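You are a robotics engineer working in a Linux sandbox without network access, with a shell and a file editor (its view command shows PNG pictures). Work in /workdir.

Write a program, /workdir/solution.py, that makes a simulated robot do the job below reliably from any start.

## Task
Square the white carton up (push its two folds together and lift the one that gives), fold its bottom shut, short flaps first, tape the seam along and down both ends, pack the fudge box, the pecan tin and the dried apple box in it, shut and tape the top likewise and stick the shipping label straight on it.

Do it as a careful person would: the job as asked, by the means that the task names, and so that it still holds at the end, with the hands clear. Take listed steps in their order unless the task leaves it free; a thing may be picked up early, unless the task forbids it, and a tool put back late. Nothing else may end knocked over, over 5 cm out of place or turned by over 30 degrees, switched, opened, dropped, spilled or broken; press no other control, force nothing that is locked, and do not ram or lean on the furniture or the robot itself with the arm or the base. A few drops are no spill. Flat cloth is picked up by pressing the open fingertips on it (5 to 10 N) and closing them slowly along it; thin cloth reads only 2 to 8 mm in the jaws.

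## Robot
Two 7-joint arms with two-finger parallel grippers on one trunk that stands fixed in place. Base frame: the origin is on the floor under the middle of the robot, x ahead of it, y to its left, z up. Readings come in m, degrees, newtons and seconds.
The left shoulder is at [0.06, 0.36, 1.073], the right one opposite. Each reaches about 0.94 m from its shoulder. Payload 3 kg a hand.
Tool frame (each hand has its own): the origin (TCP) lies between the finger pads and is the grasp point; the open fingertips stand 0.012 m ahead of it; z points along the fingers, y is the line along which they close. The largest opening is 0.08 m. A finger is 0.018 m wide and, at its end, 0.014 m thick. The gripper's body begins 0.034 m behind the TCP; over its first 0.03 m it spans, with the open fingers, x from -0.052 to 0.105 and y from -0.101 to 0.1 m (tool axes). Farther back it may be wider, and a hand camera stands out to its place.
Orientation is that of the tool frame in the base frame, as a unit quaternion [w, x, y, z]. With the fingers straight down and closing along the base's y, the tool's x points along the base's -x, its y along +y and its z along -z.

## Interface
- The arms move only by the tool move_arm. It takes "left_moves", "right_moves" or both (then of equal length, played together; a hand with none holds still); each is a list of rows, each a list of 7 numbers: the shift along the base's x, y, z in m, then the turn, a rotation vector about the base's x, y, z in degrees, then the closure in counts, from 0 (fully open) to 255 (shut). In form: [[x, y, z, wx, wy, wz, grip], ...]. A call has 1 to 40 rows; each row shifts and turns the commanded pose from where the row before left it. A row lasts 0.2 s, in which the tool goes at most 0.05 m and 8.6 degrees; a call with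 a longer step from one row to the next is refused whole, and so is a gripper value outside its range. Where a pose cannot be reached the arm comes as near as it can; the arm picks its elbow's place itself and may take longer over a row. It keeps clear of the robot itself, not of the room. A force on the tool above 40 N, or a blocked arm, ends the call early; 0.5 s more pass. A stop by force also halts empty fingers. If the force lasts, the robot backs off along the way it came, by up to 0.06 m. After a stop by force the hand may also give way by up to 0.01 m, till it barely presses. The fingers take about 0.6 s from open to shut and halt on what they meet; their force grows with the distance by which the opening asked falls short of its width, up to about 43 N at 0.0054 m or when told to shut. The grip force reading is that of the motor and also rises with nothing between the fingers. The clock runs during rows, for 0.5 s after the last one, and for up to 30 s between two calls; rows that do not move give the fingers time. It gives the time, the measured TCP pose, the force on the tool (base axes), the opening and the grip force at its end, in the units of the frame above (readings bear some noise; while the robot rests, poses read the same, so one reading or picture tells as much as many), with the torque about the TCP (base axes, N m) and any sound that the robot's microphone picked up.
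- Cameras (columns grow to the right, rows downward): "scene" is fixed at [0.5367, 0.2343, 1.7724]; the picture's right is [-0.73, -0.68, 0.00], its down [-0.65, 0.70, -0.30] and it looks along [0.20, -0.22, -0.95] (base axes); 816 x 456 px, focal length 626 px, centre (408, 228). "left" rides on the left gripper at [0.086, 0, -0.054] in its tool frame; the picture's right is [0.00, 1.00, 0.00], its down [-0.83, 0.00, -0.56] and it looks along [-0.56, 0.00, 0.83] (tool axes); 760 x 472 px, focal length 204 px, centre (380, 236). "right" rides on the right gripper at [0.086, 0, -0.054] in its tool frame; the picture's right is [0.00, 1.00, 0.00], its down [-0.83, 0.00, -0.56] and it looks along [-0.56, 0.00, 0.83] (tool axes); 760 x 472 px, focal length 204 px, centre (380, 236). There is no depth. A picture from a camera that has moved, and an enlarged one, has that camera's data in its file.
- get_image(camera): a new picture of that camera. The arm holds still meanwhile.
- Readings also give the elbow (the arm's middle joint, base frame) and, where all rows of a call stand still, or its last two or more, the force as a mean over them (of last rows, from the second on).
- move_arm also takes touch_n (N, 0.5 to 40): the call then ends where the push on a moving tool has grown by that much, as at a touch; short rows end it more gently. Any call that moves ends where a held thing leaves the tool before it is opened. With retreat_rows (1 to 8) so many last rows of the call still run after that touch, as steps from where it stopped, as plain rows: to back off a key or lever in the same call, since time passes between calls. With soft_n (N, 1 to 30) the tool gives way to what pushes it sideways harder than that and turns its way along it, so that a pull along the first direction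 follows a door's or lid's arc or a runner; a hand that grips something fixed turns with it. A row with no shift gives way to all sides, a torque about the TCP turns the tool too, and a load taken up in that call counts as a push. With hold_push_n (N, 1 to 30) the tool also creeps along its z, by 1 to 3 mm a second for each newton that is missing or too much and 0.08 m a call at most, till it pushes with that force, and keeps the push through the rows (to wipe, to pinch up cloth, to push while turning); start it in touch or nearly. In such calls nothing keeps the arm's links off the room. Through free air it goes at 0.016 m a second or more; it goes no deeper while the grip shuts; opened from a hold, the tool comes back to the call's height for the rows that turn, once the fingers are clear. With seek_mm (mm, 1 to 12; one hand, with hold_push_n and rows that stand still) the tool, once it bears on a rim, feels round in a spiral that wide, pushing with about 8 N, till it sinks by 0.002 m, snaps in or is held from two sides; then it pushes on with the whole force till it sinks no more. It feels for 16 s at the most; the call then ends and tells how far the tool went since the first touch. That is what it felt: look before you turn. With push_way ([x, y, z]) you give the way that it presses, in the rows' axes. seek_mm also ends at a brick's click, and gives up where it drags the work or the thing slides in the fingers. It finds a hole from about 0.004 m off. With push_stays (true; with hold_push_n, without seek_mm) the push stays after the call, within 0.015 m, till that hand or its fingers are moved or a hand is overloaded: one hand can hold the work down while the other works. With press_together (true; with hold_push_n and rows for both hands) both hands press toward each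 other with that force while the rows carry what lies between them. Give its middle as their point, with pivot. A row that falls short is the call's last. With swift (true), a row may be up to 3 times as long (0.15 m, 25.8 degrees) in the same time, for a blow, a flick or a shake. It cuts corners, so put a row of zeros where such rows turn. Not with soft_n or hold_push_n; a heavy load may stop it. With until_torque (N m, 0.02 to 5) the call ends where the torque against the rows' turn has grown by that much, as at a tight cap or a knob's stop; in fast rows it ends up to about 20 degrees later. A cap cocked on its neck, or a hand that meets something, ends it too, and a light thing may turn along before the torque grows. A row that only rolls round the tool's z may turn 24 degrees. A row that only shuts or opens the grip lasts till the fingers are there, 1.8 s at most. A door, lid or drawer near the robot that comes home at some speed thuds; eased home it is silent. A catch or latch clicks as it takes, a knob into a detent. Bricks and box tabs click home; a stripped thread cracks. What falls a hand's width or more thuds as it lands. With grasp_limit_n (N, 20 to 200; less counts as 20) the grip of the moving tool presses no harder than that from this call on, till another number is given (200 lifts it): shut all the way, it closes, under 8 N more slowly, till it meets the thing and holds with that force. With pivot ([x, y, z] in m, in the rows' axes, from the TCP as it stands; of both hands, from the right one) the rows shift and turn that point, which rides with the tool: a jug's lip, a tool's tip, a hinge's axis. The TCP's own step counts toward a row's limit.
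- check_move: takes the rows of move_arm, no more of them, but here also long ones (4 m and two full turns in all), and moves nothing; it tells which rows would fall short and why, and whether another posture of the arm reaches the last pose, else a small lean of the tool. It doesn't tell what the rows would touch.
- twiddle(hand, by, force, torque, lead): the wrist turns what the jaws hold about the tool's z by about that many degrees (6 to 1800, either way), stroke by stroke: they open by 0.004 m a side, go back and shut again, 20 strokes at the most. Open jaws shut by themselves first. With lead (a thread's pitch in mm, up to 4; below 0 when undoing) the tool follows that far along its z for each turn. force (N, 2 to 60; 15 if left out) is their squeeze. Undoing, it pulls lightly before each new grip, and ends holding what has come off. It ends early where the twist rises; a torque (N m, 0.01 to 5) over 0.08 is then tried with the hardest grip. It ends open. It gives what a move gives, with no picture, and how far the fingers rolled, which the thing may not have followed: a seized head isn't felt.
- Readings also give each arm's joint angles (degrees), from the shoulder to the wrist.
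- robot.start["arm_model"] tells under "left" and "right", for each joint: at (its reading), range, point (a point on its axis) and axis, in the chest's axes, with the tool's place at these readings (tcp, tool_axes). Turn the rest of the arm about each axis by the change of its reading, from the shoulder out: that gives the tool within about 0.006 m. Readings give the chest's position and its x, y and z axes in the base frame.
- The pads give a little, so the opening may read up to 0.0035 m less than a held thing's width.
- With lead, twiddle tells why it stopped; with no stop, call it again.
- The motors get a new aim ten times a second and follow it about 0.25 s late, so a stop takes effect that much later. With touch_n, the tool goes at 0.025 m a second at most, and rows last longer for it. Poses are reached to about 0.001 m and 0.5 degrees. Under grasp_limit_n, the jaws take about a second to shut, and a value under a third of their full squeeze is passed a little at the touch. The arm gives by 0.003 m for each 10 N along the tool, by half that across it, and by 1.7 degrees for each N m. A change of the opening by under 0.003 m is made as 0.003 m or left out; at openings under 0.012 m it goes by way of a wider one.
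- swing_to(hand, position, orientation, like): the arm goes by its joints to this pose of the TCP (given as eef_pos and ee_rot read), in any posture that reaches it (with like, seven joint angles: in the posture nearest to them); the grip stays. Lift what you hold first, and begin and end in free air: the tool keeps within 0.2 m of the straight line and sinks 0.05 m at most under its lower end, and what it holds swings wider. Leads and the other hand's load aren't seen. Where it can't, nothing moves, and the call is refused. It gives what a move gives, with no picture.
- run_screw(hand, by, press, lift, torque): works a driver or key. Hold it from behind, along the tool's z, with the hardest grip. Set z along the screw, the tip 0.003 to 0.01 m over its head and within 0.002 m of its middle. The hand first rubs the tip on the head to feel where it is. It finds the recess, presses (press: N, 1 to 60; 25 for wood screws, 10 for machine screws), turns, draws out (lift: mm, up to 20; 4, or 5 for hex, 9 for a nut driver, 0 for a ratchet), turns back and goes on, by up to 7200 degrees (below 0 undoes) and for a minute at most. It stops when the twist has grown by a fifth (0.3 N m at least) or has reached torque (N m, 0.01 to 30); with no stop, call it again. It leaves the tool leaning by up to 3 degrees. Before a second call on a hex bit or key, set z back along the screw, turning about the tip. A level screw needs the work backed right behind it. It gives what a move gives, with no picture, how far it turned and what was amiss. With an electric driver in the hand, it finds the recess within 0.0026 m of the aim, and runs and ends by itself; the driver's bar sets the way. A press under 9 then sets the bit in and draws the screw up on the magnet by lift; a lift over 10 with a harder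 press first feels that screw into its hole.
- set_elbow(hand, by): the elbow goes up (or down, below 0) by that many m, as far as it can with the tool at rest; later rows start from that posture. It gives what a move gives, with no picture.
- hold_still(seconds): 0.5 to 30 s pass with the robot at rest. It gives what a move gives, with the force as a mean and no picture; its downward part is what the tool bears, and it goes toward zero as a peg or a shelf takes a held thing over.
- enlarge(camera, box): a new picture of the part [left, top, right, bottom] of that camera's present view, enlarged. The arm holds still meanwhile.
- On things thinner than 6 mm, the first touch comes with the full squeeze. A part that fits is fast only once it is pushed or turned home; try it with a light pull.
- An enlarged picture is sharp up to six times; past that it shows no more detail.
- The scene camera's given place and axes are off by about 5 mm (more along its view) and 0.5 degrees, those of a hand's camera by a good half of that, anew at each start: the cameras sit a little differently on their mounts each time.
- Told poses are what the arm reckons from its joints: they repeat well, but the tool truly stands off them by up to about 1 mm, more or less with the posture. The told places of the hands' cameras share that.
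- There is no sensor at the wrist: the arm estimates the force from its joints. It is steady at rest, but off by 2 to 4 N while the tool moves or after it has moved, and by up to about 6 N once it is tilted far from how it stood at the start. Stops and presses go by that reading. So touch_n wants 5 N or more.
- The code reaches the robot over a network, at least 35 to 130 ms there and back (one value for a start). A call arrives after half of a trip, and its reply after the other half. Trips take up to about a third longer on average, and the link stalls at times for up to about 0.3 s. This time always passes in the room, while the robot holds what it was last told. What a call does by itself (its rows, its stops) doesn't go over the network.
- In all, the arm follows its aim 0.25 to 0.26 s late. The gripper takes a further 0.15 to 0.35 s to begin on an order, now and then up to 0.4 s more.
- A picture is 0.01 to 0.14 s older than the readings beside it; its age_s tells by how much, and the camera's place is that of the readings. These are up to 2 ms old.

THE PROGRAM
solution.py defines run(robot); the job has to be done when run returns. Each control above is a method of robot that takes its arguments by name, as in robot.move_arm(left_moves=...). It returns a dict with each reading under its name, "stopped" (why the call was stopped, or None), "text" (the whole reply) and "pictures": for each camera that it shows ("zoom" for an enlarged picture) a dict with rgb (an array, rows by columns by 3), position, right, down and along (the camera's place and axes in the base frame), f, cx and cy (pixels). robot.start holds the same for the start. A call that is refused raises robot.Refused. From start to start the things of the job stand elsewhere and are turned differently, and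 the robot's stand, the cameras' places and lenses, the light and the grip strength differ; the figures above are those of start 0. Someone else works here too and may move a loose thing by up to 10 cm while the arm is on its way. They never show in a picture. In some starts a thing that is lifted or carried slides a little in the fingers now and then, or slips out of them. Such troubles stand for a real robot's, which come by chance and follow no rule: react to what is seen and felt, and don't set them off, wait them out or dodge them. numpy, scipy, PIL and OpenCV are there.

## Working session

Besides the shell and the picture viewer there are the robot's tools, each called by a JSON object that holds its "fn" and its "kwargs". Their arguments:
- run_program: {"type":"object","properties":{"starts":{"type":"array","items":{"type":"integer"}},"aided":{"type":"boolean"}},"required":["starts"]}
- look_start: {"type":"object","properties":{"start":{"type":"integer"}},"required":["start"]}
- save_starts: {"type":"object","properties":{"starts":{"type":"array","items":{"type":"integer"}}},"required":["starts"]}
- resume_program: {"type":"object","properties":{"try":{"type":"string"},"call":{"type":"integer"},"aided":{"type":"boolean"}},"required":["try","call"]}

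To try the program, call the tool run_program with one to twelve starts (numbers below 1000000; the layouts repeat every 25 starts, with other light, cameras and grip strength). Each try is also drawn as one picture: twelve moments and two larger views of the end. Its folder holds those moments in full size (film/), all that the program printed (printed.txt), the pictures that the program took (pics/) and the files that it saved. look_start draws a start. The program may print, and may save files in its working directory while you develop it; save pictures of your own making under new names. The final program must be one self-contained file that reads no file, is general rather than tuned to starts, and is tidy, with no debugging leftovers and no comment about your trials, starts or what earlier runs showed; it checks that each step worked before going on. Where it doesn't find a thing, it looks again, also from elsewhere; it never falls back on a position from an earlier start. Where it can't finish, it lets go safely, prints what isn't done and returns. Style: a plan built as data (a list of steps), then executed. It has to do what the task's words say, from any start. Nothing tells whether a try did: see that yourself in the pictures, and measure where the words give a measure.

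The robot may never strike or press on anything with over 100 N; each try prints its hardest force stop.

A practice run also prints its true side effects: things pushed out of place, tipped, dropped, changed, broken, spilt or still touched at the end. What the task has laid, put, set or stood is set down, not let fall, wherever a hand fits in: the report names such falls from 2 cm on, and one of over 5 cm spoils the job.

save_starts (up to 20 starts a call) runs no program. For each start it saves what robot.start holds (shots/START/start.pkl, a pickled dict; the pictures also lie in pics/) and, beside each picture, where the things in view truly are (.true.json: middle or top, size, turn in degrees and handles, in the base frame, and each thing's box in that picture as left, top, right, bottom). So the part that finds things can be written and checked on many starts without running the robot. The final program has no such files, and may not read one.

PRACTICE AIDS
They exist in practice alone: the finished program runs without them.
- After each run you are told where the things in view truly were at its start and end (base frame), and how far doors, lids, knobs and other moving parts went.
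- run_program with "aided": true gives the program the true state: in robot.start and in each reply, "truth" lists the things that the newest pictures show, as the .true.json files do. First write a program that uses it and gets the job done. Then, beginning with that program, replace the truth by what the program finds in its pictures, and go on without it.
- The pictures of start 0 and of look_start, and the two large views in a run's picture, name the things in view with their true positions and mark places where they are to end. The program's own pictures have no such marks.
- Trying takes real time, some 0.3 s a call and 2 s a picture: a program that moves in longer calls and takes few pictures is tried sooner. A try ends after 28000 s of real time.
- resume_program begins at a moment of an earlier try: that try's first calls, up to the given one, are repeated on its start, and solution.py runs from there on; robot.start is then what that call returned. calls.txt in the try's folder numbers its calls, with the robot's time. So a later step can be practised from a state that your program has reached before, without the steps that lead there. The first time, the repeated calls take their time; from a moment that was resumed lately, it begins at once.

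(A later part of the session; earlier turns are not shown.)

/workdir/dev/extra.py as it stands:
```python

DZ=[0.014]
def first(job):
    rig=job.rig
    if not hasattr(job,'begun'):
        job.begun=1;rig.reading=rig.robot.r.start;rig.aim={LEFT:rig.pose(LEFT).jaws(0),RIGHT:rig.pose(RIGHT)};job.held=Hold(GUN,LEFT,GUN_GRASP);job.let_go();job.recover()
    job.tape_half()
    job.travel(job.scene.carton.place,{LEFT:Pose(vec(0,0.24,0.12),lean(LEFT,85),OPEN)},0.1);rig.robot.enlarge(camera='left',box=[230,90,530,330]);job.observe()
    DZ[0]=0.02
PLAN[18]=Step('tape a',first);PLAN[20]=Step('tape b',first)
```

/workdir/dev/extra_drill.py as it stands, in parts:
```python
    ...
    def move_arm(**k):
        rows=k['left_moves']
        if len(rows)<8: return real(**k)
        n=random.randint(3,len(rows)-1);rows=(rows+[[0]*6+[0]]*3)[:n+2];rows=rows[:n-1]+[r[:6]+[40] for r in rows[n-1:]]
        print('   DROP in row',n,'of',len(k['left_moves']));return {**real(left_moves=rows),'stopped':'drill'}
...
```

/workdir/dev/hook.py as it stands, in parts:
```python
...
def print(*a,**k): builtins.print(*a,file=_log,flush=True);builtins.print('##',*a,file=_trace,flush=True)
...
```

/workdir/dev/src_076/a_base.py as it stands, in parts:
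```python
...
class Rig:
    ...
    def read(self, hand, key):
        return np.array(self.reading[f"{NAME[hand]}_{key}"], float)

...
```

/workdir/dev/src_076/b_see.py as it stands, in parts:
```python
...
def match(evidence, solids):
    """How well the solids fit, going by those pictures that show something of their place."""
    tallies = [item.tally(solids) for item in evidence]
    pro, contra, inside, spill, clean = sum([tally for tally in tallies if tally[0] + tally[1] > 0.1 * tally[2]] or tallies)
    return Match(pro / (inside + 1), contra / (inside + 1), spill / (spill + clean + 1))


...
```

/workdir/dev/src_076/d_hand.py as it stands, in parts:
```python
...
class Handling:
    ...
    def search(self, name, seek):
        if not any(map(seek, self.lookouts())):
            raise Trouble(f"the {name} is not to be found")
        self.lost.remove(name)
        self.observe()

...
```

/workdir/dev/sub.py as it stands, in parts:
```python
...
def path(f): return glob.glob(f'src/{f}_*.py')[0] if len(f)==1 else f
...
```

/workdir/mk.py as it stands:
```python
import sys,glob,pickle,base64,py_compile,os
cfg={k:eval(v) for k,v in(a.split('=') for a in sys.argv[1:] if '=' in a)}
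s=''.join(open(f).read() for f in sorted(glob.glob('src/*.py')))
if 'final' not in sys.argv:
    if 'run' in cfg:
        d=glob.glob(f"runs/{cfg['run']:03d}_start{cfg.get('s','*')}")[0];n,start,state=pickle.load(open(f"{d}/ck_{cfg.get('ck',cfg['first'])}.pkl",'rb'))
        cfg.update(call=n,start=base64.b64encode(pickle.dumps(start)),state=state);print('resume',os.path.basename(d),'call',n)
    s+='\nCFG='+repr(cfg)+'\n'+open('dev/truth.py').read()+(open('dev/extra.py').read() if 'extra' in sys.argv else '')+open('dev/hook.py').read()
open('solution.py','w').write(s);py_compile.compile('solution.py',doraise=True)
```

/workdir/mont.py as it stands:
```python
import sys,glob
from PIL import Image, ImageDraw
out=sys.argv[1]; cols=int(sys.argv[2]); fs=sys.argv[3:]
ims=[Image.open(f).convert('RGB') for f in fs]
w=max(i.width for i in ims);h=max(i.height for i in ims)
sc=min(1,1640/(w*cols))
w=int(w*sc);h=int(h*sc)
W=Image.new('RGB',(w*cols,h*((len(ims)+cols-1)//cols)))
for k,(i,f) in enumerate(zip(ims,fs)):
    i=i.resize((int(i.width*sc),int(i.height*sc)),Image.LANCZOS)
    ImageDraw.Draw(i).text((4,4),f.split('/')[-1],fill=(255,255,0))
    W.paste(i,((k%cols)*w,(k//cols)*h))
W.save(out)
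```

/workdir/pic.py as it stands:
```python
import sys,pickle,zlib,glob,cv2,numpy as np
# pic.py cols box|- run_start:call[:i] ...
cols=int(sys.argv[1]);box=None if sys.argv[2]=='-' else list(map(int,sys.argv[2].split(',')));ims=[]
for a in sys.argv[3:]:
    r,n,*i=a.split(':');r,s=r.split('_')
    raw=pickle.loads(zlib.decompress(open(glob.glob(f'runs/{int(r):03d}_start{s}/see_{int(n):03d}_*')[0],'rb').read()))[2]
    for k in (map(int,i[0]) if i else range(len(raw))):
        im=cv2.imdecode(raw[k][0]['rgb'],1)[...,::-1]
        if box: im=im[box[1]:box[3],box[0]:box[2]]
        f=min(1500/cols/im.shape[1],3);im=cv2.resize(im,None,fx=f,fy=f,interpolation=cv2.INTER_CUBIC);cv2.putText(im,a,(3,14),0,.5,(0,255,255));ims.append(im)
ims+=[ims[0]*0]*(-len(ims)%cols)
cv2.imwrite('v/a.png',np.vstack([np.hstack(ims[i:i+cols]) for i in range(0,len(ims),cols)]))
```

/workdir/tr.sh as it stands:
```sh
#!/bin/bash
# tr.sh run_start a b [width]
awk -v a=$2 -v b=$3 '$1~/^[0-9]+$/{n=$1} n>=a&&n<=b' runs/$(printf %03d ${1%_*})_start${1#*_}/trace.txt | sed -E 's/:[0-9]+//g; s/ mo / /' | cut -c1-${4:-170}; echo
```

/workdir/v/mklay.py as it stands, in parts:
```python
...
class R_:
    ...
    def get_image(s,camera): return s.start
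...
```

```bash
cd /workdir; python3 - <<'E'
import cv2
im=cv2.imread('runs/076_start174/film/08_354s.png');print(im.shape)
cv2.imwrite('v/a.png',cv2.resize(im[130:350,0:520],None,fx=2.8,fy=2.8,interpolation=cv2.INTER_CUBIC))
E
grep -n "^ROLLER\|^HANDLE\|^GUN_\|^LENGTH\|^SIDE\|^ON_\|^END\|^BOARD" -A0 src/b_see.py; sed -n 1,75p src/b_see.py
```

```text
(400, 640, 3)
26:HANDLE = block((-0.183, -0.056), (-0.0366, -0.0146), (0.012, 0.046))
27:ROLLER = vec(0.112, -0.0596, 0.029)
28:GUN_BODY = [HANDLE, drum(0.006, 0, 0.053, (0, 0.058)), drum(*ROLLER[:2], 0.012, (0, 0.058))]
--
36:GUN_RESTS = [(0, 0), (180, -4), (90, -7), (-90, -20), (-90, 49)]
--
112:LENGTH, WIDTH, FLAP, BOARD = 0.22, 0.15, 0.075, 0.0035
113:END, SIDE = LENGTH / 2 + BOARD, WIDTH / 2 + BOARD
114:ON_FLAPS, ON_BOTTOM, FLOOR = 0.176, 0.1035, 0.005


# ---------------------------------------------------------------- the things

WHITE, RED, PURPLE, BLUE, GREEN, YELLOW, ORANGE, SLATE, DARK, HIDDEN = range(10)
TAPE = (YELLOW, ORANGE)
TABLE_HUE = (0.6, -0.12)
# A colour's hue is (log red/green, log blue/green).
HUES = [(WHITE, (0.02, -0.05)), (RED, TABLE_HUE), (PURPLE, (0.47, 0.6)), (BLUE, (-0.3, 0.4)), (GREEN, (-0.5, -0.5)),
        (YELLOW, (0.3, -1.1)), (YELLOW, (0.15, -0.75)), (ORANGE, (0.5, -0.75)), (SLATE, (-0.11, 0.15))]


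def votes(pro, neutral=()):
    """For each colour, how it speaks for a thing being at a pixel."""
    table = -np.ones(HIDDEN + 1, np.float32)
    table[[HIDDEN, *neutral]] = 0
    table[list(pro)] = 1
    return table


CARTON, FUDGE, TIN, APPLE, GUN, FEEDER = "carton", "fudge box", "pecan tin", "dried apple box", "tape gun", "label feeder"
GOODS = {FUDGE: (0.1, 0.052, 0.036), TIN: (0.056, 0.056, 0.062), APPLE: (0.085, 0.05, 0.04)}
LOOSE = (*GOODS, GUN)
BODY = {name: [block((-0.5, 0.5), (-0.5, 0.5), (0, 1)) * size] for name, size in GOODS.items()}
# The gun's frame has its origin under the roll's hub and x along the handle; the feeder's is that of its label.
HANDLE = block((-0.183, -0.056), (-0.0366, -0.0146), (0.012, 0.046))
ROLLER = vec(0.112, -0.0596, 0.029)
GUN_BODY = [HANDLE, drum(0.006, 0, 0.053, (0, 0.058)), drum(*ROLLER[:2], 0.012, (0, 0.058))]
TAPE_SPAN = np.vstack([block([x], [y], (0.005, 0.053)) for x, y in ((0.046, 0.035), (0.121, -0.052))])
LABEL = block((-0.057, 0.057), (-0.038, 0.038), [0.075])
FEEDER_BODY = [block((-0.033, 0.085), (-0.06, 0.06), (0, 0.075)), LABEL]
# A stance is a way in which a thing can rest: how it is tipped over, and the turn after which it looks the same.
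FLAT = np.eye(3)
BOX_STANCES = [(FLAT, 180), (rot(X, 90), 180), (rot(X, 90) @ rot(Z, 90), 180)]
# The gun may also lie on its other side, its belly, its back or its nose: so far rolled round its handle, and pitched.
GUN_RESTS = [(0, 0), (180, -4), (90, -7), (-90, -20), (-90, 49)]
# layers: (convex solids, colour votes) to match in pictures; body: blocks to keep clear of.
Kind = namedtuple("Kind", "layers body stances")
KINDS = {
    GUN: Kind([([HANDLE, drum(0.006, 0, 0.036, [0.058])], votes([BLUE], [WHITE, SLATE, DARK, *TAPE])),
               ([*GUN_BODY, TAPE_SPAN], votes([BLUE, *TAPE], [WHITE, SLATE, DARK]))],
              GUN_BODY, [(rot(Y, pitch) @ rot(X, roll), 360) for roll, pitch in GUN_RESTS]),
    FUDGE: Kind([(BODY[FUDGE], votes([PURPLE], [WHITE, SLATE, DARK]))], BODY[FUDGE], BOX_STANCES),
    TIN: Kind([([drum(0, 0, 0.028, (0, 0.062))], votes([GREEN, YELLOW], [WHITE, DARK, ORANGE]))],
              BODY[TIN], [(FLAT, 1), (rot(X, 90), 180)]),
    APPLE: Kind([(BODY[APPLE], votes([YELLOW], [WHITE, DARK, ORANGE]))], BODY[APPLE], BOX_STANCES),
    FEEDER: Kind([(FEEDER_BODY, votes([SLATE, DARK], [WHITE, BLUE])), ([LABEL], 2 * votes([WHITE]))], FEEDER_BODY, [(FLAT, 360)]),
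}


class Placed:
    """What has a place on the table as its first three fields."""

    @property
    def place(self):
        return Place(*self[:3])

    def at(self, place, **changes):
        return self._replace(**place._asdict(), **changes)


class Thing(Placed, namedtuple("Thing", "x y yaw lift roll pitch stance name")):
    """A loose thing: its place, how far it is raised and tilted by what it rests on, and the number of its stance."""

    @classmethod
    def flat(cls, name, place):
        return cls(*place, 0, 0, 0, 0, name)

    @property
    def period(self):
        return KINDS[self.name].stances[self.stance][1]

    @property
    def size(self):
        kind = KINDS[self.name]
```

View /workdir/v/a.png

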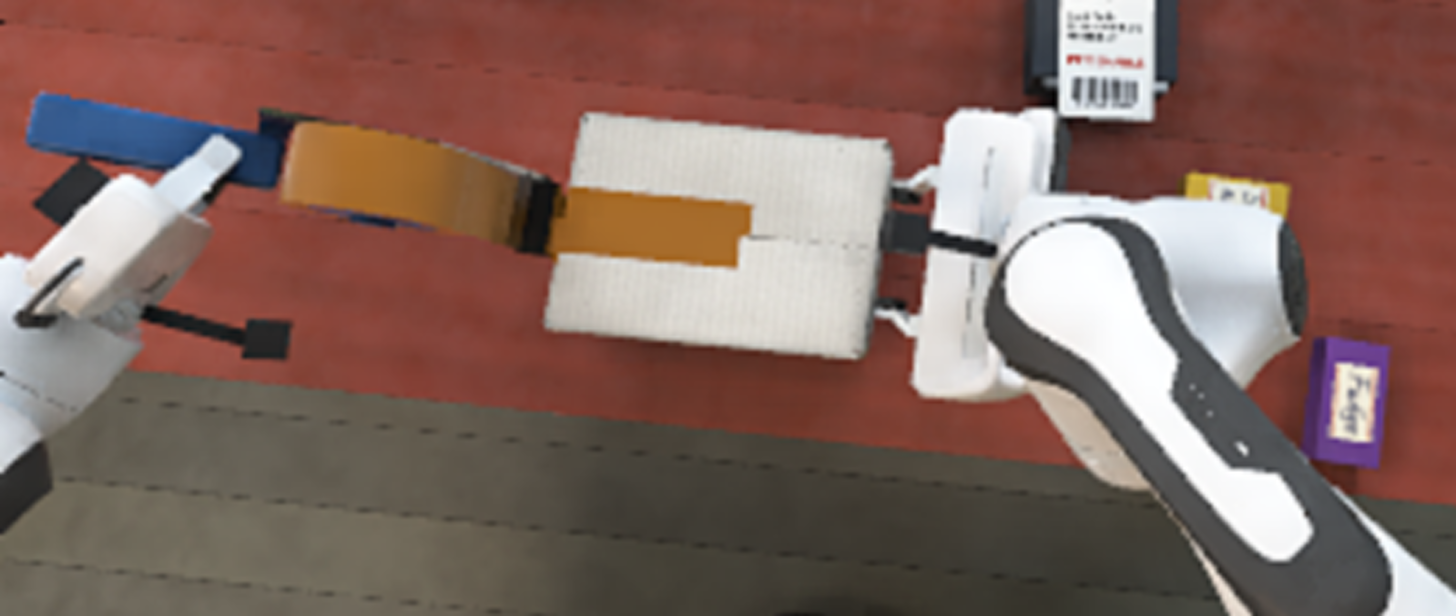

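```bash
cd /workdir && cat > v/drops.py <<'E'
import glob,re,os
for d in sorted(glob.glob('runs/06[4-9]_*')+glob.glob('runs/0[7-9]*_*')):
    if not os.path.exists(d+'/trace.txt'): continue
    L=open(d+'/trace.txt').read().split('\n')
    for i,l in enumerate(L):
        if l.startswith('##') and ' ! ' in l and 'held thing left' in l:
            m=re.search(r'! (\d+) \S+ \S+ (\S+) \|(\w) p\[(.*?)\] w(\S+).*stopped in row (\d+)',l)
            if not m: print('??',l[:100]); continue
            prev=[x for x in L[:i-1] if not x.startswith('##') and '|l p' in x][-1]
            pw=float(re.search(r'\|l p\[.*?\] w(\S+)',prev).group(1))
            if m.group(3)!='l' or pw>30: continue
            nxt=next((x for x in L[i:] if 'see' in x and 'tape gun' in x),'')
            c=re.search(r'c\[(.*?)\] size\[(.*?)\]',nxt)
            st=[x for x in L[:i] if re.match(r'##\s+carton \d+',x)]
            st=re.search(r'\[(.*?)\]',st[-1]).group(1).split()[:2] if st else ''
            print(d[6:8]+'_'+d.split('start')[1],m.group(1),re.sub(r':\d+','',m.group(2)),'row',m.group(6),'from',re.search(r'\|l p\[(.*?)\]',prev).group(1),'at',m.group(4),'->',(c.group(1) if c else nxt[6:50]),'st',*st)
E
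python3 - < v/drops.py
```

```text
64_3 259 roll_tape<tape_half row 17 from 647 374 345 at 648 415 320 ->  see tape gun [ 0.576  0.29  10.25   0.      st 0.653 0.13
64_5 219 travel<carry row 5 from 731 542 54 at 730 524 139 -> 0.787 0.535 0.769 st 0.676 0.121
64_8 120 travel<carry row 6 from 752 576 54 at 739 534 179 -> 0.776 0.5   0.769 st 0.676 0.131
64_8 459 travel<carry row 13 from 665 433 263 at 695 528 118 -> 0.782 0.472 0.769 st 0.663 0.131
?? ##    ! 97 184s sw travel:1187<carry:1396 |l p[727 443 304] w0.0 F[-2 2 1] q[-13 13 6 116 70 25 -17]
69_131 299 travel<carry row 9 from 691 722 54 at 686 632 209 -> 0.77  0.621 0.769 st 0.66 0.198
69_131 626 travel<carry row 4 from 745 671 55 at 743 647 137 -> 0.737 0.632 0.769 st 0.683 0.193
69_131 680 travel<carry row 10 from 698 676 55 at 707 576 227 -> 0.733 0.52  0.769 st 0.659 0.19
69_132 209 travel<carry row 7 from 816 582 55 at 776 551 179 -> 0.824 0.524 0.769 st 0.635 0.161
69_132 522 travel<carry row 8 from 620 464 253 at 708 518 208 -> 0.775 0.467 0.769 st 0.649 0.172
69_136 453 travel<carry row 7 from 788 630 55 at 786 553 146 ->  see tape gun [  0.909   0.528 -43.125   0.  st 0.707 0.074
?? ##    ! 131 257s sw travel:1197<carry:1405 |l p[662 407 359] w0.0 F[-4 -2 -2] q[-58 -2 46 129 92 44 
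69_139 507 travel<carry row 10 from 686 539 54 at 715 448 225 -> 0.734 0.286 0.827 st 0.655 0.095
69_146 377 travel<carry row 4 from 792 660 55 at 790 645 113 ->  see tape gun [  0.855   0.606 -24.75    0.0 st 0.659 0.123
69_146 441 travel<carry row 15 from 789 665 54 at 763 489 253 ->  see tape gun [  0.92    0.296 -98.75    0.0 st 0.659 0.123
72_1103 263 carry row 5 from 659 575 54 at 667 548 97 -> 0.721 0.527 0.769 st 0.637 0.131
72_1106 370 carry<set_down row 4 from 708 604 54 at 698 599 99 -> 0.708 0.574 0.769 st 0.671 0.2
72_1114 392 carry row 6 from 606 540 56 at 626 511 101 -> 0.653 0.479 0.769 st 0.632 0.099
72_1120 189 carry<set_down row 10 from 634 732 56 at 563 764 68 ->  see tape gun [  0.638   0.713 -51.469   0.  st 0.6 0.363
72_1121 312 carry row 10 from 688 562 55 at 705 507 128 -> 0.738 0.471 0.769 st 0.651 0.132
73_155 168 carry<roll_tape row 5 from 797 487 55 at 783 496 95 ->  see tape gun [  0.891   0.457 -26.031   0.  st 0.675 0.116
76_165 126 carry<roll_tape row 4 from 796 494 55 at 786 506 86 -> 0.842 0.469 0.769 st 0.653 0.166
76_165 229 carry<roll_tape row 19 from 786 484 54 at 738 485 180 -> 0.769 0.386 0.769 st 0.643 0.164
76_166 202 roll_tape<tape_half row 6 from 704 482 186 at 694 454 400 ->  see tape gun False st 0.655 0.159
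76_170 44 lower<set_down row 5 from 696 752 80 at 696 752 60 ->  see tape gun [  0.788   0.721 -22.625   0.  st 0.633 0.374
76_170 521 lower<set_down row 6 from 714 728 81 at 715 729 55 -> 0.761 0.677 0.769 st 0.595 0.335
76_171 38 carry<set_down row 5 from 664 587 55 at 677 617 82 -> 0.717 0.582 0.769 st 0.702 0.211
76_171 64 carry<set_down row 4 from 661 578 55 at 674 620 78 -> 0.711 0.574 0.769 st 0.702 0.211
76_171 455 carry<roll_tape row 14 from 658 627 57 at 734 510 147 -> 0.77  0.491 0.769 st 0.661 0.135
76_171 502 carry<roll_tape row 12 from 696 571 55 at 747 489 144 -> 0.792 0.437 0.769 st 0.66 0.136
76_172 178 carry<roll_tape row 7 from 674 651 57 at 682 614 103 -> 0.723 0.619 0.769 st 0.623 0.199
76_173 382 carry<set_down row 17 from 678 397 254 at 805 429 100 ->  see tape gun [  0.91    0.389 -87.125   0.  st 0.636 0.106
76_173 453 carry<roll_tape row 5 from 828 426 56 at 818 437 94 ->  see tape gun [  0.88    0.385 -39.688   0.  st 0.629 0.105
76_174 106 carry<roll_tape row 12 from 733 615 56 at 720 522 142 -> 0.792 0.491 0.769 st 0.659 0.144
76_174 173 feel<roll_tape row 3 from 643 462 234 at 643 455 232 ->  see tape gun False st 0.659 0.144
```

```bash
cd /workdir && ./tr.sh 76_168 300 340 150 | cut -c1-150; python3 pic.py 2 230,60,530,300 76_168:353:01 76_168:356 76_168:369
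```

```text
301 656s travel<go_home |l p[706 480 302] w80.1 F[1 2 0] q[-46 38 27 84 45 88 61] 
##     carton 303 [0.676 0.227 5.915] [93 -33 -13 -64 -64]  err [-0 2 0 -1 -1 -0 1 -3] [0.63 0.   0.01] 
## 15 pack the dried apple box @303 656s
304 666s travel<approach |r p[738 -174 153] w79.8 F[-1 -4 1] q[-16 40 35 100 -32 38 -170] 
##     see 305 dried apple box [2 1 -1]  
306 669s approach<pack |r p[732 -177 78] w71.7 F[-1 -2 2] q[-13 47 30 100 -37 31 -166] 
308 671s take<pack |r p[736 -176 44] w71.7 F[0 -2 2] q[-11 51 28 97 -39 29 -166] 
309 673s take<pack |r p[737 -175 44] w48.4 F[-1 -2 2] q[-11 51 28 97 -39 29 -165] 
310 674s take<pack |r p[737 -175 64] w48.4 F[1 -2 -2] q[-12 49 29 98 -38 31 -166] 
311 678s carry<pack |r p[657 265 173] w48.4 F[1 -2 -0] q[29 68 34 48 -28 48 -132] 
312 679s pack |r p[658 265 146] w48.4 F[3 -3 1] q[30 70 33 47 -28 47 -132] 
313 681s lower<pack |r p[657 265 101] w48.4 F[0 -3 2] q[31 75 32 44 -28 44 -133] 
314 682s pack |r p[658 265 101] w62.4 F[1 -4 2] q[31 75 32 44 -28 44 -133] 
315 684s pack |r p[657 265 223] w62.4 F[1 -3 2] q[30 65 34 46 -26 53 -132] 
##     see 316 dried apple box [1 1 1]  [0.041 0.    0.    0.   ]
317 692s travel<go_home |r p[630 -31 306] w80.1 F[2 -1 -0] q[-14 22 36 110 66 56 61] 
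##     carton 319 [0.676 0.227 5.915] [93 -33 -13 -64 -64]  err [-0 2 0 -1 -1 -0 1 -3] [0.62 0.   0.02] 
## 16 fold the top's short flaps @319 692s
320 694s fold_short_flaps |l p[651 444 194] w50.1 F[-1 1 -1] q[-48 37 26 103 51 79 46] |r p[699 12 194] w50.4 F[3 -2 1] q[-7 48 34 90 60 53 57] 
321 696s fold_short_flaps |l p[655 410 114] w50.1 F[-0 2 -1] q[-45 46 27 103 51 71 41] |r p[696 48 115] w50.4 F[1 -3 1] q[-2 59 33 83 60 49 53] 
322 702s fold_short_flaps |l p[666 311 106] w50.1 F[-1 2 8] q[-40 46 32 107 56 62 41] |r p[685 146 110] w50.4 F[1 -2 6] q[8 66 34 72 60 44 58] 
323 704s fold_short_flaps |l p[659 374 194] w50.1 F[-0 3 -0] q[-42 31 29 110 50 66 50] 
324 705s travel<go_home |l p[706 480 301] w80.1 F[-1 1 0] q[-46 37 26 85 45 88 60] 
##     carton 325 [0.676 0.227 6.312] [92 -34 -14 58 98] [0.35 0.   0.  ]
326 709s fold_short_flaps |l p[673 249 179] w80.1 F[0 1 -1] q[-15 36 29 92 -12 73 23] 
327 712s fold_short_flaps |l p[674 229 117] w80.1 F[-0 4 4] q[-13 42 28 92 -14 68 26] 
328 715s fold_short_flaps |r p[674 61 148] w50.4 F[2 -2 2] q[-3 53 35 90 63 47 53] 
329 716s travel<go_home |r p[630 -31 305] w80.1 F[3 -3 2] q[-16 23 37 110 66 56 61] 
##     carton 330 [0.676 0.233 6.17 ] [93 -32 -13 89 89]  err [1 1 0 0 -2 3 1 1] [0.21 0.01 0.  ] 
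## 17 fold the top's long flaps @330 716s
331 719s fold_long_flaps |r p[582 82 154] w50.1 F[1 -2 3] q[-10 51 43 106 86 51 -6] 
332 720s fold_long_flaps |r p[579 121 155] w50.1 F[2 -4 1] q[-6 53 44 103 88 48 -6] 
333 722s pinch<fold_long_flaps |r p[577 121 154] w3.4 F[-2 -4 3] q[-6 53 44 103 87 48 -6] 
334 725s fold_long_flaps |r p[648 129 154] w3.4 F[1 -5 -1] q[2 60 35 82 75 58 83] 
335 727s fold_long_flaps |l p[708 233 220] w54.9 F[0 1 -0] q[-11 40 29 79 -12 82 24] 
336 729s fold_long_flaps |r p[667 132 127] w3.4 F[-1 -4 2] q[11 65 23 72 82 68 118] 
337 732s fold_long_flaps |l p[704 425 233] w49.8 F[-1 2 1] q[-44 36 29 96 44 73 57] 
338 734s fold_long_flaps |l p[748 385 162] w49.8 F[0 3 0] q[-42 62 33 79 52 82 64] 
339 735s fold_long_flaps |l p[753 345 162] w49.8 F[-1 3 2] q[-40 61 34 81 54 78 64] 
340 736s pinch<fold_long_flaps |l p[753 345 162] w3.4 F[-1 3 2] q[-40 61 34 81 54 78 64] 
```

View /workdir/v/a.png

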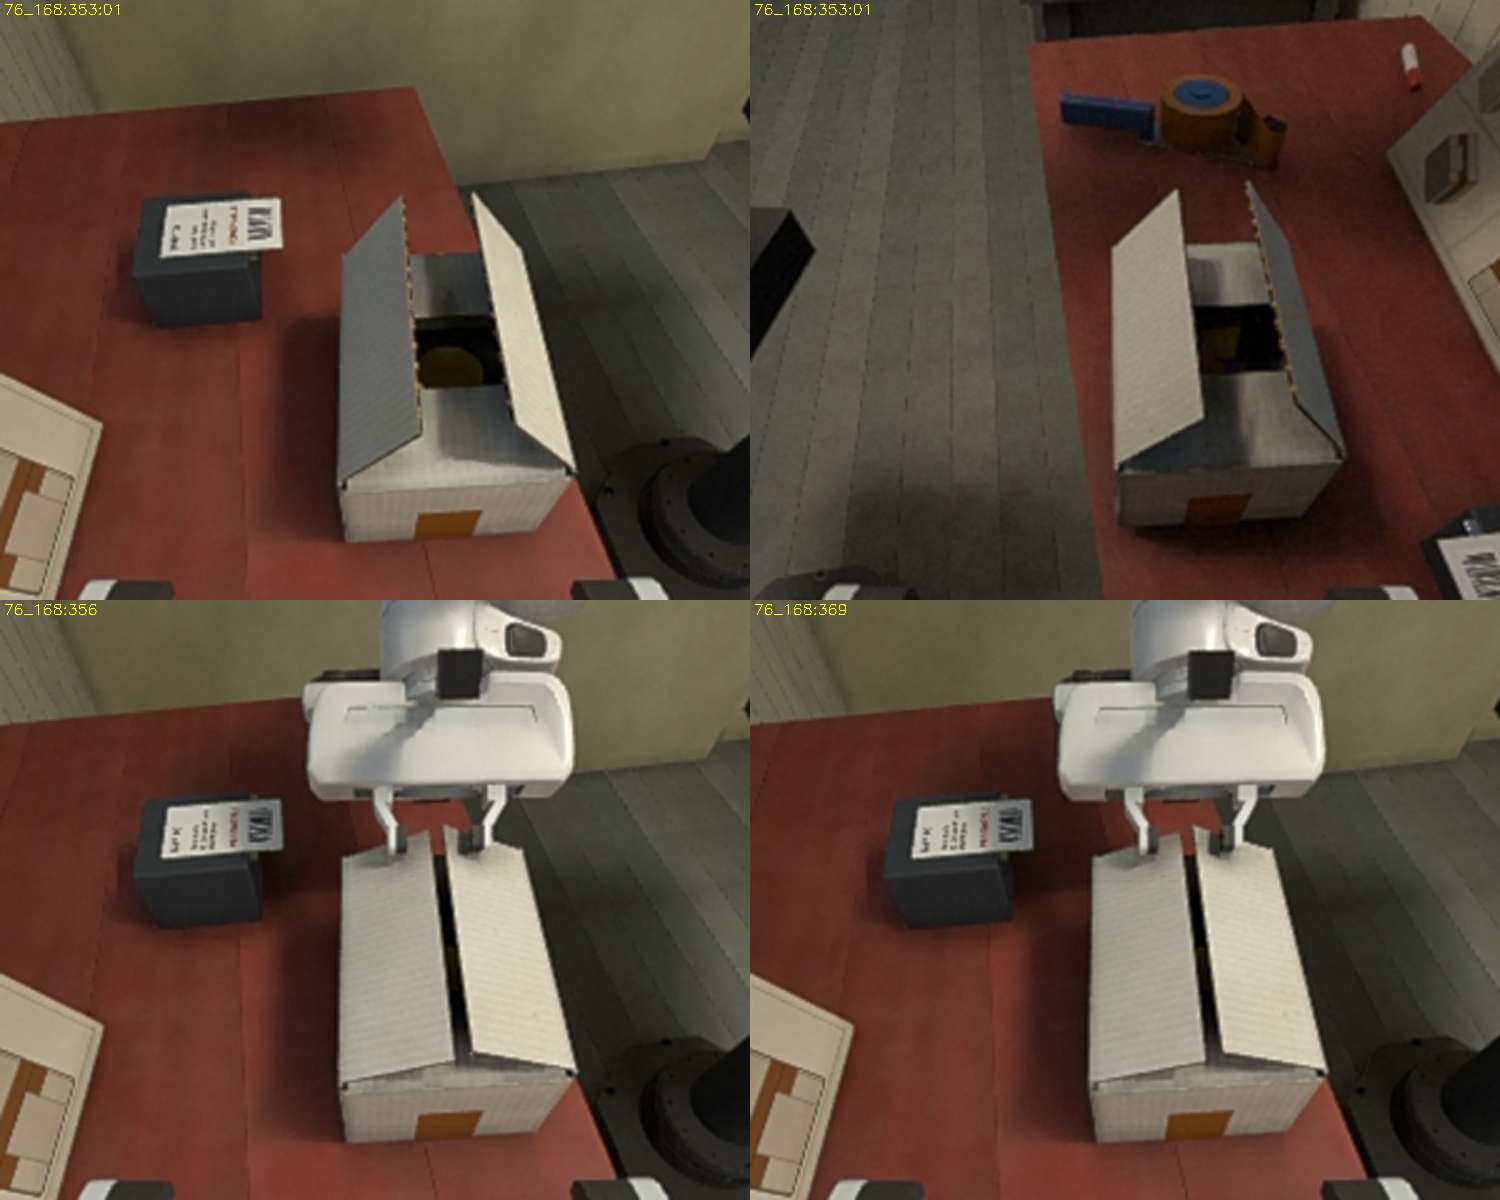

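```bash
cd /workdir && cat > v/home.py <<'E'
import glob,re,os
for d in sorted(sum((glob.glob(f'runs/{r}_*') for r in os.environ['R'].split()),[])):
    if not os.path.exists(d+'/trace.txt'): continue
    L=[l for l in open(d+'/trace.txt') if not l.startswith('##') and 'go_home' in l]
    for h in 'lr':
        z=[int(m.group(1))-300 for l in L for m in [re.search(r'\|'+h+r' p\[\S+ \S+ (\d+)\]',l)] if m and abs(int(m.group(1))-300)<12]
        print(d[6:8]+'_'+d.split('start')[1],h,''.join(str(v) if v>=0 else 'abcdefghijklm'[-v-1] for v in z))
E
R=076 python3 - < v/home.py; grep -h " hold_shut" runs/076_*/trace.txt | sed -E 's/.*hold_shut:([0-9]+).*\|r p\[\S+ \S+ (\S+)\] w(\S+) F\[\S+ \S+ (\S+)\].*/\1 \2 \4/' | awk '{k=$1; a[k]=a[k]" "$2"/"$3} END{for(k in a) print k": "a[k]}' | sort
```

```text
76_163 l 00002a000000001000a0a22211002000
76_163 r 0023111aad0aa0000000000e1c444b
76_164 l 002aa0000001110210000a0a02011020000
76_164 r 1000a0a00000a000bb000100001011ba
76_165 l 102000000000100000a0211000002224345
76_165 r 0baabbccc00b1a00a1000aaaab10000b0
76_166 l 00a03a0001100000010
76_166 r aa0aabd0000cd
76_167 l 100010010000100000a0322500212
76_167 r 00bbbbbbfbfbbc10aa00aaab0000010000b
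76_168 l 00232000001a1000021100211
76_168 r 100100aa00d0c00aa00265454545
76_169 l 0010101000011100100011110122
76_169 r 0a001010a0c00b00aaabbcbbacd0
76_170 l 0000110111001110022121201abcc000aaa000a
76_170 r 0000j1111b2b110100a00aa00af1e3300a
76_171 l 0001001a00010100010a0a0a0222001002010111121
76_171 r 00ba0000aa10ac000aa00011000ccdddddddda
76_172 l 10200aa00100000a0010010010001233334
76_172 r 000a00d0d0000a100a000010a0a000000a
76_173 l 00200000a10a000000aa0ab00010100020000
76_173 r 000001d000a00000a1122200a000a00ab
76_174 l 00201100011000
76_174 r 00100a0cd000a0
1888:  261/2 261/1 188/1 192/3 259/0 260/-0 188/1 189/0 258/-0 257/1 261/0 259/2 187/0 187/2 260/0 258/1 258/-1 186/-1 188/0 188/0 187/-1 260/2 260/0 193/2 192/3 192/1 193/1 192/2 192/1 260/2 260/1 185/2 186/0 261/-3 261/-3 187/-4 191/-2 260/2 260/2 188/2 184/2 184/2 184/3 260/-1 260/0 260/-2 187/-1 188/0 260/-2 260/-2 189/-2 188/-2 187/-0 260/2 256/1
1890:  207/9 133/9 205/9 133/9 204/9 203/8 132/10 205/9 205/7 132/7 206/10 138/9 137/10 137/8 137/7 137/9 137/8 206/9 130/8 207/4 134/7 206/11 133/9 129/8 128/10 205/7 133/6 206/6 134/7 205/11 202/10
1892:  205/9 200/3 131/7 132/3 202/7 200/1 130/8 129/1 201/9 200/8 200/1 200/1 130/8 128/1 204/8 202/6 198/0 129/7 127/0 128/0 127/0 204/9 200/3 136/10 135/9 135/9 134/8 134/9 135/9 204/9 200/1 128/8 125/1 205/5 202/-2 132/6 131/-4 204/10 200/2 131/9 128/8 126/9 124/2 204/6 200/-1 200/-1 130/8 128/1 203/5 200/-1 132/6 128/-2 127/-1 204/9 199/10
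1893:  193/11 192/12 119/10 119/2 193/14 193/15 119/11 119/6 193/17 193/16 193/12 193/13 119/13 119/10 193/14 192/12 192/15 118/10 118/7 118/7 117/8 193/12 192/10 124/12 123/10 124/9 123/9 123/10 124/10 193/12 192/12 118/14 118/13 193/6 191/4 119/6 118/-4 193/14 193/15 119/13 119/16 118/19 119/18 193/12 193/13 192/12 119/11 119/8 193/10 193/12 119/8 119/8 118/8 193/15 193/20
1896:  192/17 192/22 119/19 119/11 192/23 192/23 118/21 119/20 192/24 193/24 193/22 192/20 119/22 119/21 193/21 191/22 192/25 117/22 117/20 118/20 117/21 192/19 192/18 192/19 192/26 118/28 118/27 191/12 191/13 117/12 117/6 193/21 193/24 118/24 119/29 118/30 119/30 192/19 192/21 193/22 118/21 119/17 192/18 193/19 118/17 118/22 118/25 193/22 193/29
```

```bash
cd /workdir && grep -n "^30[0-9] \|^31[0-9] \|^29[0-9] \|^28[0-9] \|^27[0-9] " runs/076_start168/trace.txt | sed -E 's/:[0-9]+//g' | cut -c1-260 | head -50; sed -n 300,305p runs/076_start168/calls.txt | cut -c1-300; grep -n "text" dev/*.py mk.py | head
```

```text
272 584s mo travel<approach |r p[839 -270 146] w79.8 F[-1 -3 -1] q[-12 58 34 65 -44 63 -100] 
274 586s mo approach<pack |r p[837 -266 70] w73.9 F[1 -3 0] q[-10 65 30 63 -46 57 -97] 
275 588s mo take<pack |r p[840 -270 36] w73.9 F[1 -1 1] q[-9 69 29 60 -46 56 -98] 
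276 590s mo take<pack |r p[840 -270 36] w49.8 F[1 -2 1] q[-9 69 29 60 -46 56 -98] 
277 591s mo take<pack |r p[841 -270 56] w49.8 F[0 -1 -3] q[-9 67 30 61 -46 57 -98] 
278 596s mo carry<pack |r p[665 263 166] w49.8 F[1 -2 1] q[25 74 48 44 -44 52 -127] 
279 597s mo pack |r p[665 262 93] w49.8 F[1 -2 0] q[28 82 46 39 -44 48 -129] 
280 600s mo lower<pack |r p[665 261 49] w49.8 F[0 -3 3] q[36 86 29 29 -25 46 -136] 
281 601s mo pack |r p[665 261 49] w63.8 F[-2 -1 4] q[36 87 29 28 -24 46 -136] 
282 603s mo pack |r p[665 262 219] w63.8 F[1 -2 1] q[31 65 31 45 -24 53 -132] 
284 611s mo travel<go_home |r p[631 -31 302] w79.8 F[3 -1 2] q[-12 22 33 110 67 57 60] 
287 621s mo travel<approach |l p[858 530 174] w79.8 F[-0 1 -1] q[-34 62 39 57 -32 59 -196] 
289 623s mo approach<pack |l p[856 535 98] w79.8 F[1 -0 0] q[-33 68 36 57 -34 53 -197] 
290 625s mo take<pack |l p[860 535 63] w79.8 F[-1 1 0] q[-31 73 35 52 -34 52 -198] 
291 627s mo take<pack |l p[860 535 63] w54.3 F[-1 1 0] q[-31 73 35 52 -34 52 -198] 
292 628s mo take<pack |l p[860 534 84] w54.3 F[1 -1 -2] q[-32 71 36 54 -34 53 -197] 
293 632s mo carry<pack |l p[664 218 193] w54.3 F[-0 1 -1] q[-30 25 45 118 -36 37 -135] 
294 636s mo pack |l p[664 217 118] w54.3 F[1 1 -1] q[-23 33 36 117 -46 31 -128] 
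295 646s mo lower<pack |l p[664 217 73] w54.3 F[0 0 -2] q[-19 38 32 115 -51 28 -124] 
296 647s mo pack |l p[664 217 73] w68.3 F[1 0 -1] q[-19 38 32 115 -51 28 -124] 
297 648s mo pack |l p[664 218 222] w68.3 F[-1 -1 0] q[-31 22 47 118 -32 39 -138] 
299 656s mo travel<go_home |l p[706 480 302] w80.1 F[1 2 0] q[-46 38 27 84 45 88 61] 
302 666s mo travel<approach |r p[738 -174 153] w79.8 F[-1 -4 1] q[-16 40 35 100 -32 38 -170] 
304 669s mo approach<pack |r p[732 -177 78] w71.7 F[-1 -2 2] q[-13 47 30 100 -37 31 -166] 
305 671s mo take<pack |r p[736 -176 44] w71.7 F[0 -2 2] q[-11 51 28 97 -39 29 -166] 
306 673s mo take<pack |r p[737 -175 44] w48.4 F[-1 -2 2] q[-11 51 28 97 -39 29 -165] 
307 674s mo take<pack |r p[737 -175 64] w48.4 F[1 -2 -2] q[-12 49 29 98 -38 31 -166] 
308 678s mo carry<pack |r p[657 265 173] w48.4 F[1 -2 -0] q[29 68 34 48 -28 48 -132] 
309 679s mo pack |r p[658 265 146] w48.4 F[3 -3 1] q[30 70 33 47 -28 47 -132] 
310 681s mo lower<pack |r p[657 265 101] w48.4 F[0 -3 2] q[31 75 32 44 -28 44 -133] 
311 682s mo pack |r p[658 265 101] w62.4 F[1 -4 2] q[31 75 32 44 -28 44 -133] 
312 684s mo pack |r p[657 265 223] w62.4 F[1 -3 2] q[30 65 34 46 -26 53 -132] 
314 692s mo travel<go_home |r p[630 -31 306] w80.1 F[2 -1 -0] q[-14 22 36 110 66 56 61] 
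300 648.6 s get_image
301 656.4 s move_arm
302 656.4 s get_image
303 656.6 s get_image
304 666.1 s move_arm
305 666.2 s get_image
dev/e1.py:5:        g.zoom(P(-.02,-.03,.13),.12,cam);l=g.T['shipping label'];print(t,np.array(l['centre'])-P(0,0,H),l['yaw'],l['tilt'],l['foot_top_z'],g.F('left'),g.F('right'),repr(g.r['text'].split('clock')[0]))
dev/final_070.py:8:from contextlib import suppress
dev/hook.py:24:                extra=r['text'].split('clock')[0].strip()
dev/hook.py:27:                if 'sound' in r['text']: print('   sound',s.n,who,[l for l in r['text'].split('\n') if 'sound' in l])
dev/lib.py:92:            if np.linalg.norm(e)>0.02: print('  off',h,e,rv(s.pose(h)[1]@cur[h][1].T),J(s,h),repr(r['text'].split('clock')[0]));s.cmd[h]=s.pose(h)
dev/st.py:106:        both(g,[at(0,.006,z)],v=.005);print(z,g.T['white carton inside']['top'],g.F('left'),g.F('right'),g.pose('left')[0],repr(g.r['text'].split('clock')[0]))
dev/st.py:194:    def sh(t): print(t,(g.F('left')-F0).round(1),np.round(np.array(g.r['left_wrist_torque'])-T0,2),g.F('right'),repr(g.r['text'].split('clock')[0]))
```

```bash
cd /workdir && cat mk.py; cat dev/extra.py; ls dev
```

```text
import sys,glob,pickle,base64,py_compile,os
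cfg={k:eval(v) for k,v in(a.split('=') for a in sys.argv[1:] if '=' in a)}
s=''.join(open(f).read() for f in sorted(glob.glob('src/*.py')))
if 'final' not in sys.argv:
    if 'run' in cfg:
        d=glob.glob(f"runs/{cfg['run']:03d}_start{cfg.get('s','*')}")[0];n,start,state=pickle.load(open(f"{d}/ck_{cfg.get('ck',cfg['first'])}.pkl",'rb'))
        cfg.update(call=n,start=base64.b64encode(pickle.dumps(start)),state=state);print('resume',os.path.basename(d),'call',n)
    s+='\nCFG='+repr(cfg)+'\n'+open('dev/truth.py').read()+(open('dev/extra.py').read() if 'extra' in sys.argv else '')+open('dev/hook.py').read()
open('solution.py','w').write(s);py_compile.compile('solution.py',doraise=True)

DZ=[0.014]
def first(job):
    rig=job.rig
    if not hasattr(job,'begun'):
        job.begun=1;rig.reading=rig.robot.r.start;rig.aim={LEFT:rig.pose(LEFT).jaws(0),RIGHT:rig.pose(RIGHT)};job.held=Hold(GUN,LEFT,GUN_GRASP);job.let_go();job.recover()
    job.tape_half()
    job.travel(job.scene.carton.place,{LEFT:Pose(vec(0,0.24,0.12),lean(LEFT,85),OPEN)},0.1);rig.robot.enlarge(camera='left',box=[230,90,530,330]);job.observe()
    DZ[0]=0.02
PLAN[18]=Step('tape a',first);PLAN[20]=Step('tape b',first)
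d_job_old.py
e1.py
e2.py
extra.py
extra_drill.py
extra_drop.py
extra_old.py
final_070.py
hook.py
layouts.pkl
lib.py
replay.py
src_053
src_055
src_061
src_063
src_064
src_066
src_067
src_069
src_071
src_072
src_076
st.py
sub.py
truth.py
```

```bash
cd /workdir && sed -n 165,170p runs/076_start174/calls.txt; cat > solution.py <<'E'
import numpy as np
def run(robot):
    def sh(t,r):
        print(t,np.round(r['left_eef_pos'],4),r['left_gripper_width'],r['left_force'],r['left_wrist_torque'],r['right_force'],r['left_grasp_force'])
    def tr(r):
        for t in r.get('truth',[]) or []:
            if 'gun' in str(t)[:80] or 'inside' in str(t)[:80]: print('   ',t)
    sh('start',robot.start)
    tr(robot.get_image(camera='left'));tr(robot.get_image(camera='right'));tr(robot.get_image(camera='scene'))
    robot.enlarge(camera='right',box=[280,0,480,160]);robot.enlarge(camera='left',box=[230,0,600,240])
    for i in range(4):
        sh('back',robot.move_arm(left_moves=[[0,0.003,0,0,0,0,255]]+[[0,0,0,0,0,0,255]]*2))
    tr(robot.get_image(camera='left'));robot.enlarge(camera='left',box=[230,0,600,240])
E
```

```text
165 345.3 s move_arm
166 348.3 s move_arm
167 353.8 s move_arm
168 355.8 s move_arm
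169 356.9 s move_arm
170 358.1 s move_arm
```

{"fn": "resume_program", "kwargs": {"try": "076_start174", "call": 168, "aided": true}}

```text
start 174: the program ran to its end; ended at 361 s after 11 calls; force stops 0; side effects: none; picture: runs/077_start174/film.png
truly, at the start (base frame, m): fudge box middle [0.66, -0.112, 0.758], turned -179.0 degrees; white carton inside top [0.668, 0.237, 0.818], turned -105.0 degrees; pecan tin middle [0.642, -0.259, 0.771], turned -105.0 degrees; dried apple box middle [0.762, -0.257, 0.76], turned -178.0 degrees; shipping label middle [0.868, -0.127, 0.815], turned -83.0 degrees; white carton left bottom flap middle [0.638, 0.282, 0.748], turned to 0.0 degrees (shut 90.0, open 0.0); white carton front bottom flap middle [0.625, 0.249, 0.742], turned to 0.0 degrees (shut 90.0, open 0.0); white carton left wall middle [0.72, 0.26, 0.748], turned to 2.0 degrees (shut 90.0, open 0.0); white carton left top flap middle [0.802, 0.239, 0.748], turned to 0.0 degrees (shut 90.0, open 0.0); white carton back bottom flap middle [0.588, 0.104, 0.751], turned to 0.0 degrees (shut 90.0, open 0.0); white carton front top flap middle [0.797, 0.204, 0.742], turned to 0.0 degrees (shut 90.0, open 0.0); white carton back wall middle [0.674, 0.081, 0.751], turned to 178.0 degrees (shut 90.0, open 0.0); white carton right bottom flap middle [0.583, 0.069, 0.744], turned to -0.0 degrees (shut 90.0, open 0.0); white carton right wall middle [0.665, 0.047, 0.744], turned to 2.0 degrees (shut 90.0, open 0.0); white carton back top flap middle [0.76, 0.059, 0.751], turned to 0.0 degrees (shut 90.0, open 0.0); white carton right top flap middle [0.747, 0.026, 0.744], turned to -0.0 degrees (shut 90.0, open 0.0)
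truly, at the end (base frame, m): white carton middle [0.569, 0.139, 0.866], turned -86.0 degrees; fudge box middle [0.62, -0.372, 0.758], turned -179.0 degrees; white carton inside top [0.645, 0.144, 0.911], turned -86.0 degrees; dried apple box middle [0.762, -0.257, 0.76], turned -178.0 degrees; shipping label middle [0.868, -0.127, 0.815], turned -83.0 degrees; white carton right wall middle [0.653, 0.029, 0.866], turned to 87.4 degrees (shut 90.0, open 0.0); white carton right bottom flap middle [0.652, 0.068, 0.913], turned to 90.0 degrees (shut 90.0, open 0.0); white carton right top flap middle [0.653, 0.03, 0.782], turned to 0.2 degrees (shut 90.0, open 0.0); white carton back bottom flap middle [0.684, 0.14, 0.917], turned to 90.3 degrees (shut 90.0, open 0.0); white carton back wall middle [0.722, 0.143, 0.866], turned to 92.6 degrees (shut 90.0, open 0.0); white carton front bottom flap middle [0.607, 0.142, 0.917], turned to 90.3 degrees (shut 90.0, open 0.0); white carton left bottom flap middle [0.639, 0.214, 0.913], turned to 90.0 degrees (shut 90.0, open 0.0); white carton left wall middle [0.638, 0.253, 0.866], turned to 87.4 degrees (shut 90.0, open 0.0); blue tape gun middle [0.534, 0.393, 0.767], turned -58.0 degrees; white carton left top flap middle [0.638, 0.252, 0.782], turned to 1.3 degrees (shut 90.0, open 0.0); label feeder middle [0.894, -0.123, 0.777], turned -83.0 degrees
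truly, parts that move: white carton left bottom flap turns from 90 (shut) to 0 (open) degrees: 0 at the start, 0 to 110.2 on the way, 90 at the end; white carton front bottom flap turns from 90 (shut) to 0 (open) degrees: 0 at the start, -2.9 to 90.3 on the way, 90.3 at the end; white carton left wall turns from 90 (shut) to 0 (open) degrees: 2 at the start, 2 to 94.4 on the way, 87.4 at the end; white carton left top flap turns from 90 (shut) to 0 (open) degrees: 0 at the start, -0.1 to 2.9 on the way, 1.3 at the end; white carton back bottom flap turns from 90 (shut) to 0 (open) degrees: 0 at the start, -2.8 to 90.3 on the way, 90.3 at the end; white carton front top flap turns from 90 (shut) to 0 (open) degrees: 0 at the start, 0 to 1.8 on the way, 1.1 at the end; white carton back wall turns from 90 (shut) to 0 (open) degrees: 178 at the start, 85.6 to 178 on the way, 92.6 at the end; white carton right bottom flap turns from 90 (shut) to 0 (open) degrees: -0 at the start, -0 to 107.1 on the way, 90 at the end
start [0.6423 0.4654 0.9734] 0.0269 [0.4, 7.3, 3.8] [0.01, 0.11, 0.12] [-0.8, -4.1, 4.1] 41.4
    {'name': 'white carton inside', 'top': [0.657, 0.141, 0.915], 'size': [0.208, 0.138], 'yaw': -86.0}
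    {'name': 'blue tape gun', 'centre': [0.618, 0.339, 0.885], 'size': [0.307, 0.125, 0.058], 'yaw': -91.0, 'tilt': 102, 'foot_top_z': [0.733, 1.037], 'handles': [[0.624, 0.42, 0.934]]}
    {'name': 'white carton inside', 'top': [0.657, 0.141, 0.915], 'size': [0.208, 0.138], 'yaw': -86.0}
    {'name': 'blue tape gun', 'centre': [0.618, 0.339, 0.885], 'size': [0.307, 0.125, 0.058], 'yaw': -91.0, 'tilt': 102, 'foot_top_z': [0.733, 1.037], 'handles': [[0.624, 0.42, 0.933]]}
    {'name': 'white carton inside', 'top': [0.657, 0.141, 0.915], 'size': [0.208, 0.138], 'yaw': -86.0}
    {'name': 'blue tape gun', 'centre': [0.618, 0.339, 0.885], 'size': [0.307, 0.125, 0.058], 'yaw': -91.0, 'tilt': 102, 'foot_top_z': [0.733, 1.037], 'handles': [[0.624, 0.42, 0.933]]}
back [0.6421 0.4673 0.9725] 0.0267 [1.5, 4.9, 1.8] [0.08, 0.08, 0.24] [-0.3, -1.8, 3.8] 42.2
back [0.6421 0.4691 0.9723] 0.0265 [1.5, 2.3, 0.3] [0.14, 0.04, 0.13] [1.0, -0.9, 1.8] 41.9
back [0.6424 0.4726 0.9727] 0.0 [1.4, 2.1, 2.8] [-0.11, 0.24, 0.14] [1.3, 1.6, 2.0] 32.1
back [0.6418 0.4751 0.9726] 0.0 [0.6, -1.0, 3.2] [0.03, 0.33, 0.4] [1.3, 2.6, 2.5] 32.8
    {'name': 'white carton inside', 'top': [0.645, 0.144, 0.911], 'size': [0.208, 0.138], 'yaw': -86.0}
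    {'name': 'blue tape gun', 'centre': [0.534, 0.393, 0.767], 'size': [0.307, 0.125, 0.058], 'yaw': -58.0, 'tilt': 176, 'foot_top_z': [0.726, 0.809], 'handles': [[0.499, 0.482, 0.76]]}
```

```bash
cd /workdir && ls runs/077_start174/pics/*.png; python3 mont.py v/a.png 2 $(ls runs/077_start174/pics/*.png | sed -n '1,8p' | grep -v "^.*000_" | head -6)
```

```text
runs/077_start174/pics/203_left.png
runs/077_start174/pics/204_right.png
runs/077_start174/pics/205_scene.png
runs/077_start174/pics/206_zoom.png
runs/077_start174/pics/207_zoom.png
runs/077_start174/pics/212_left.png
runs/077_start174/pics/213_zoom.png
```

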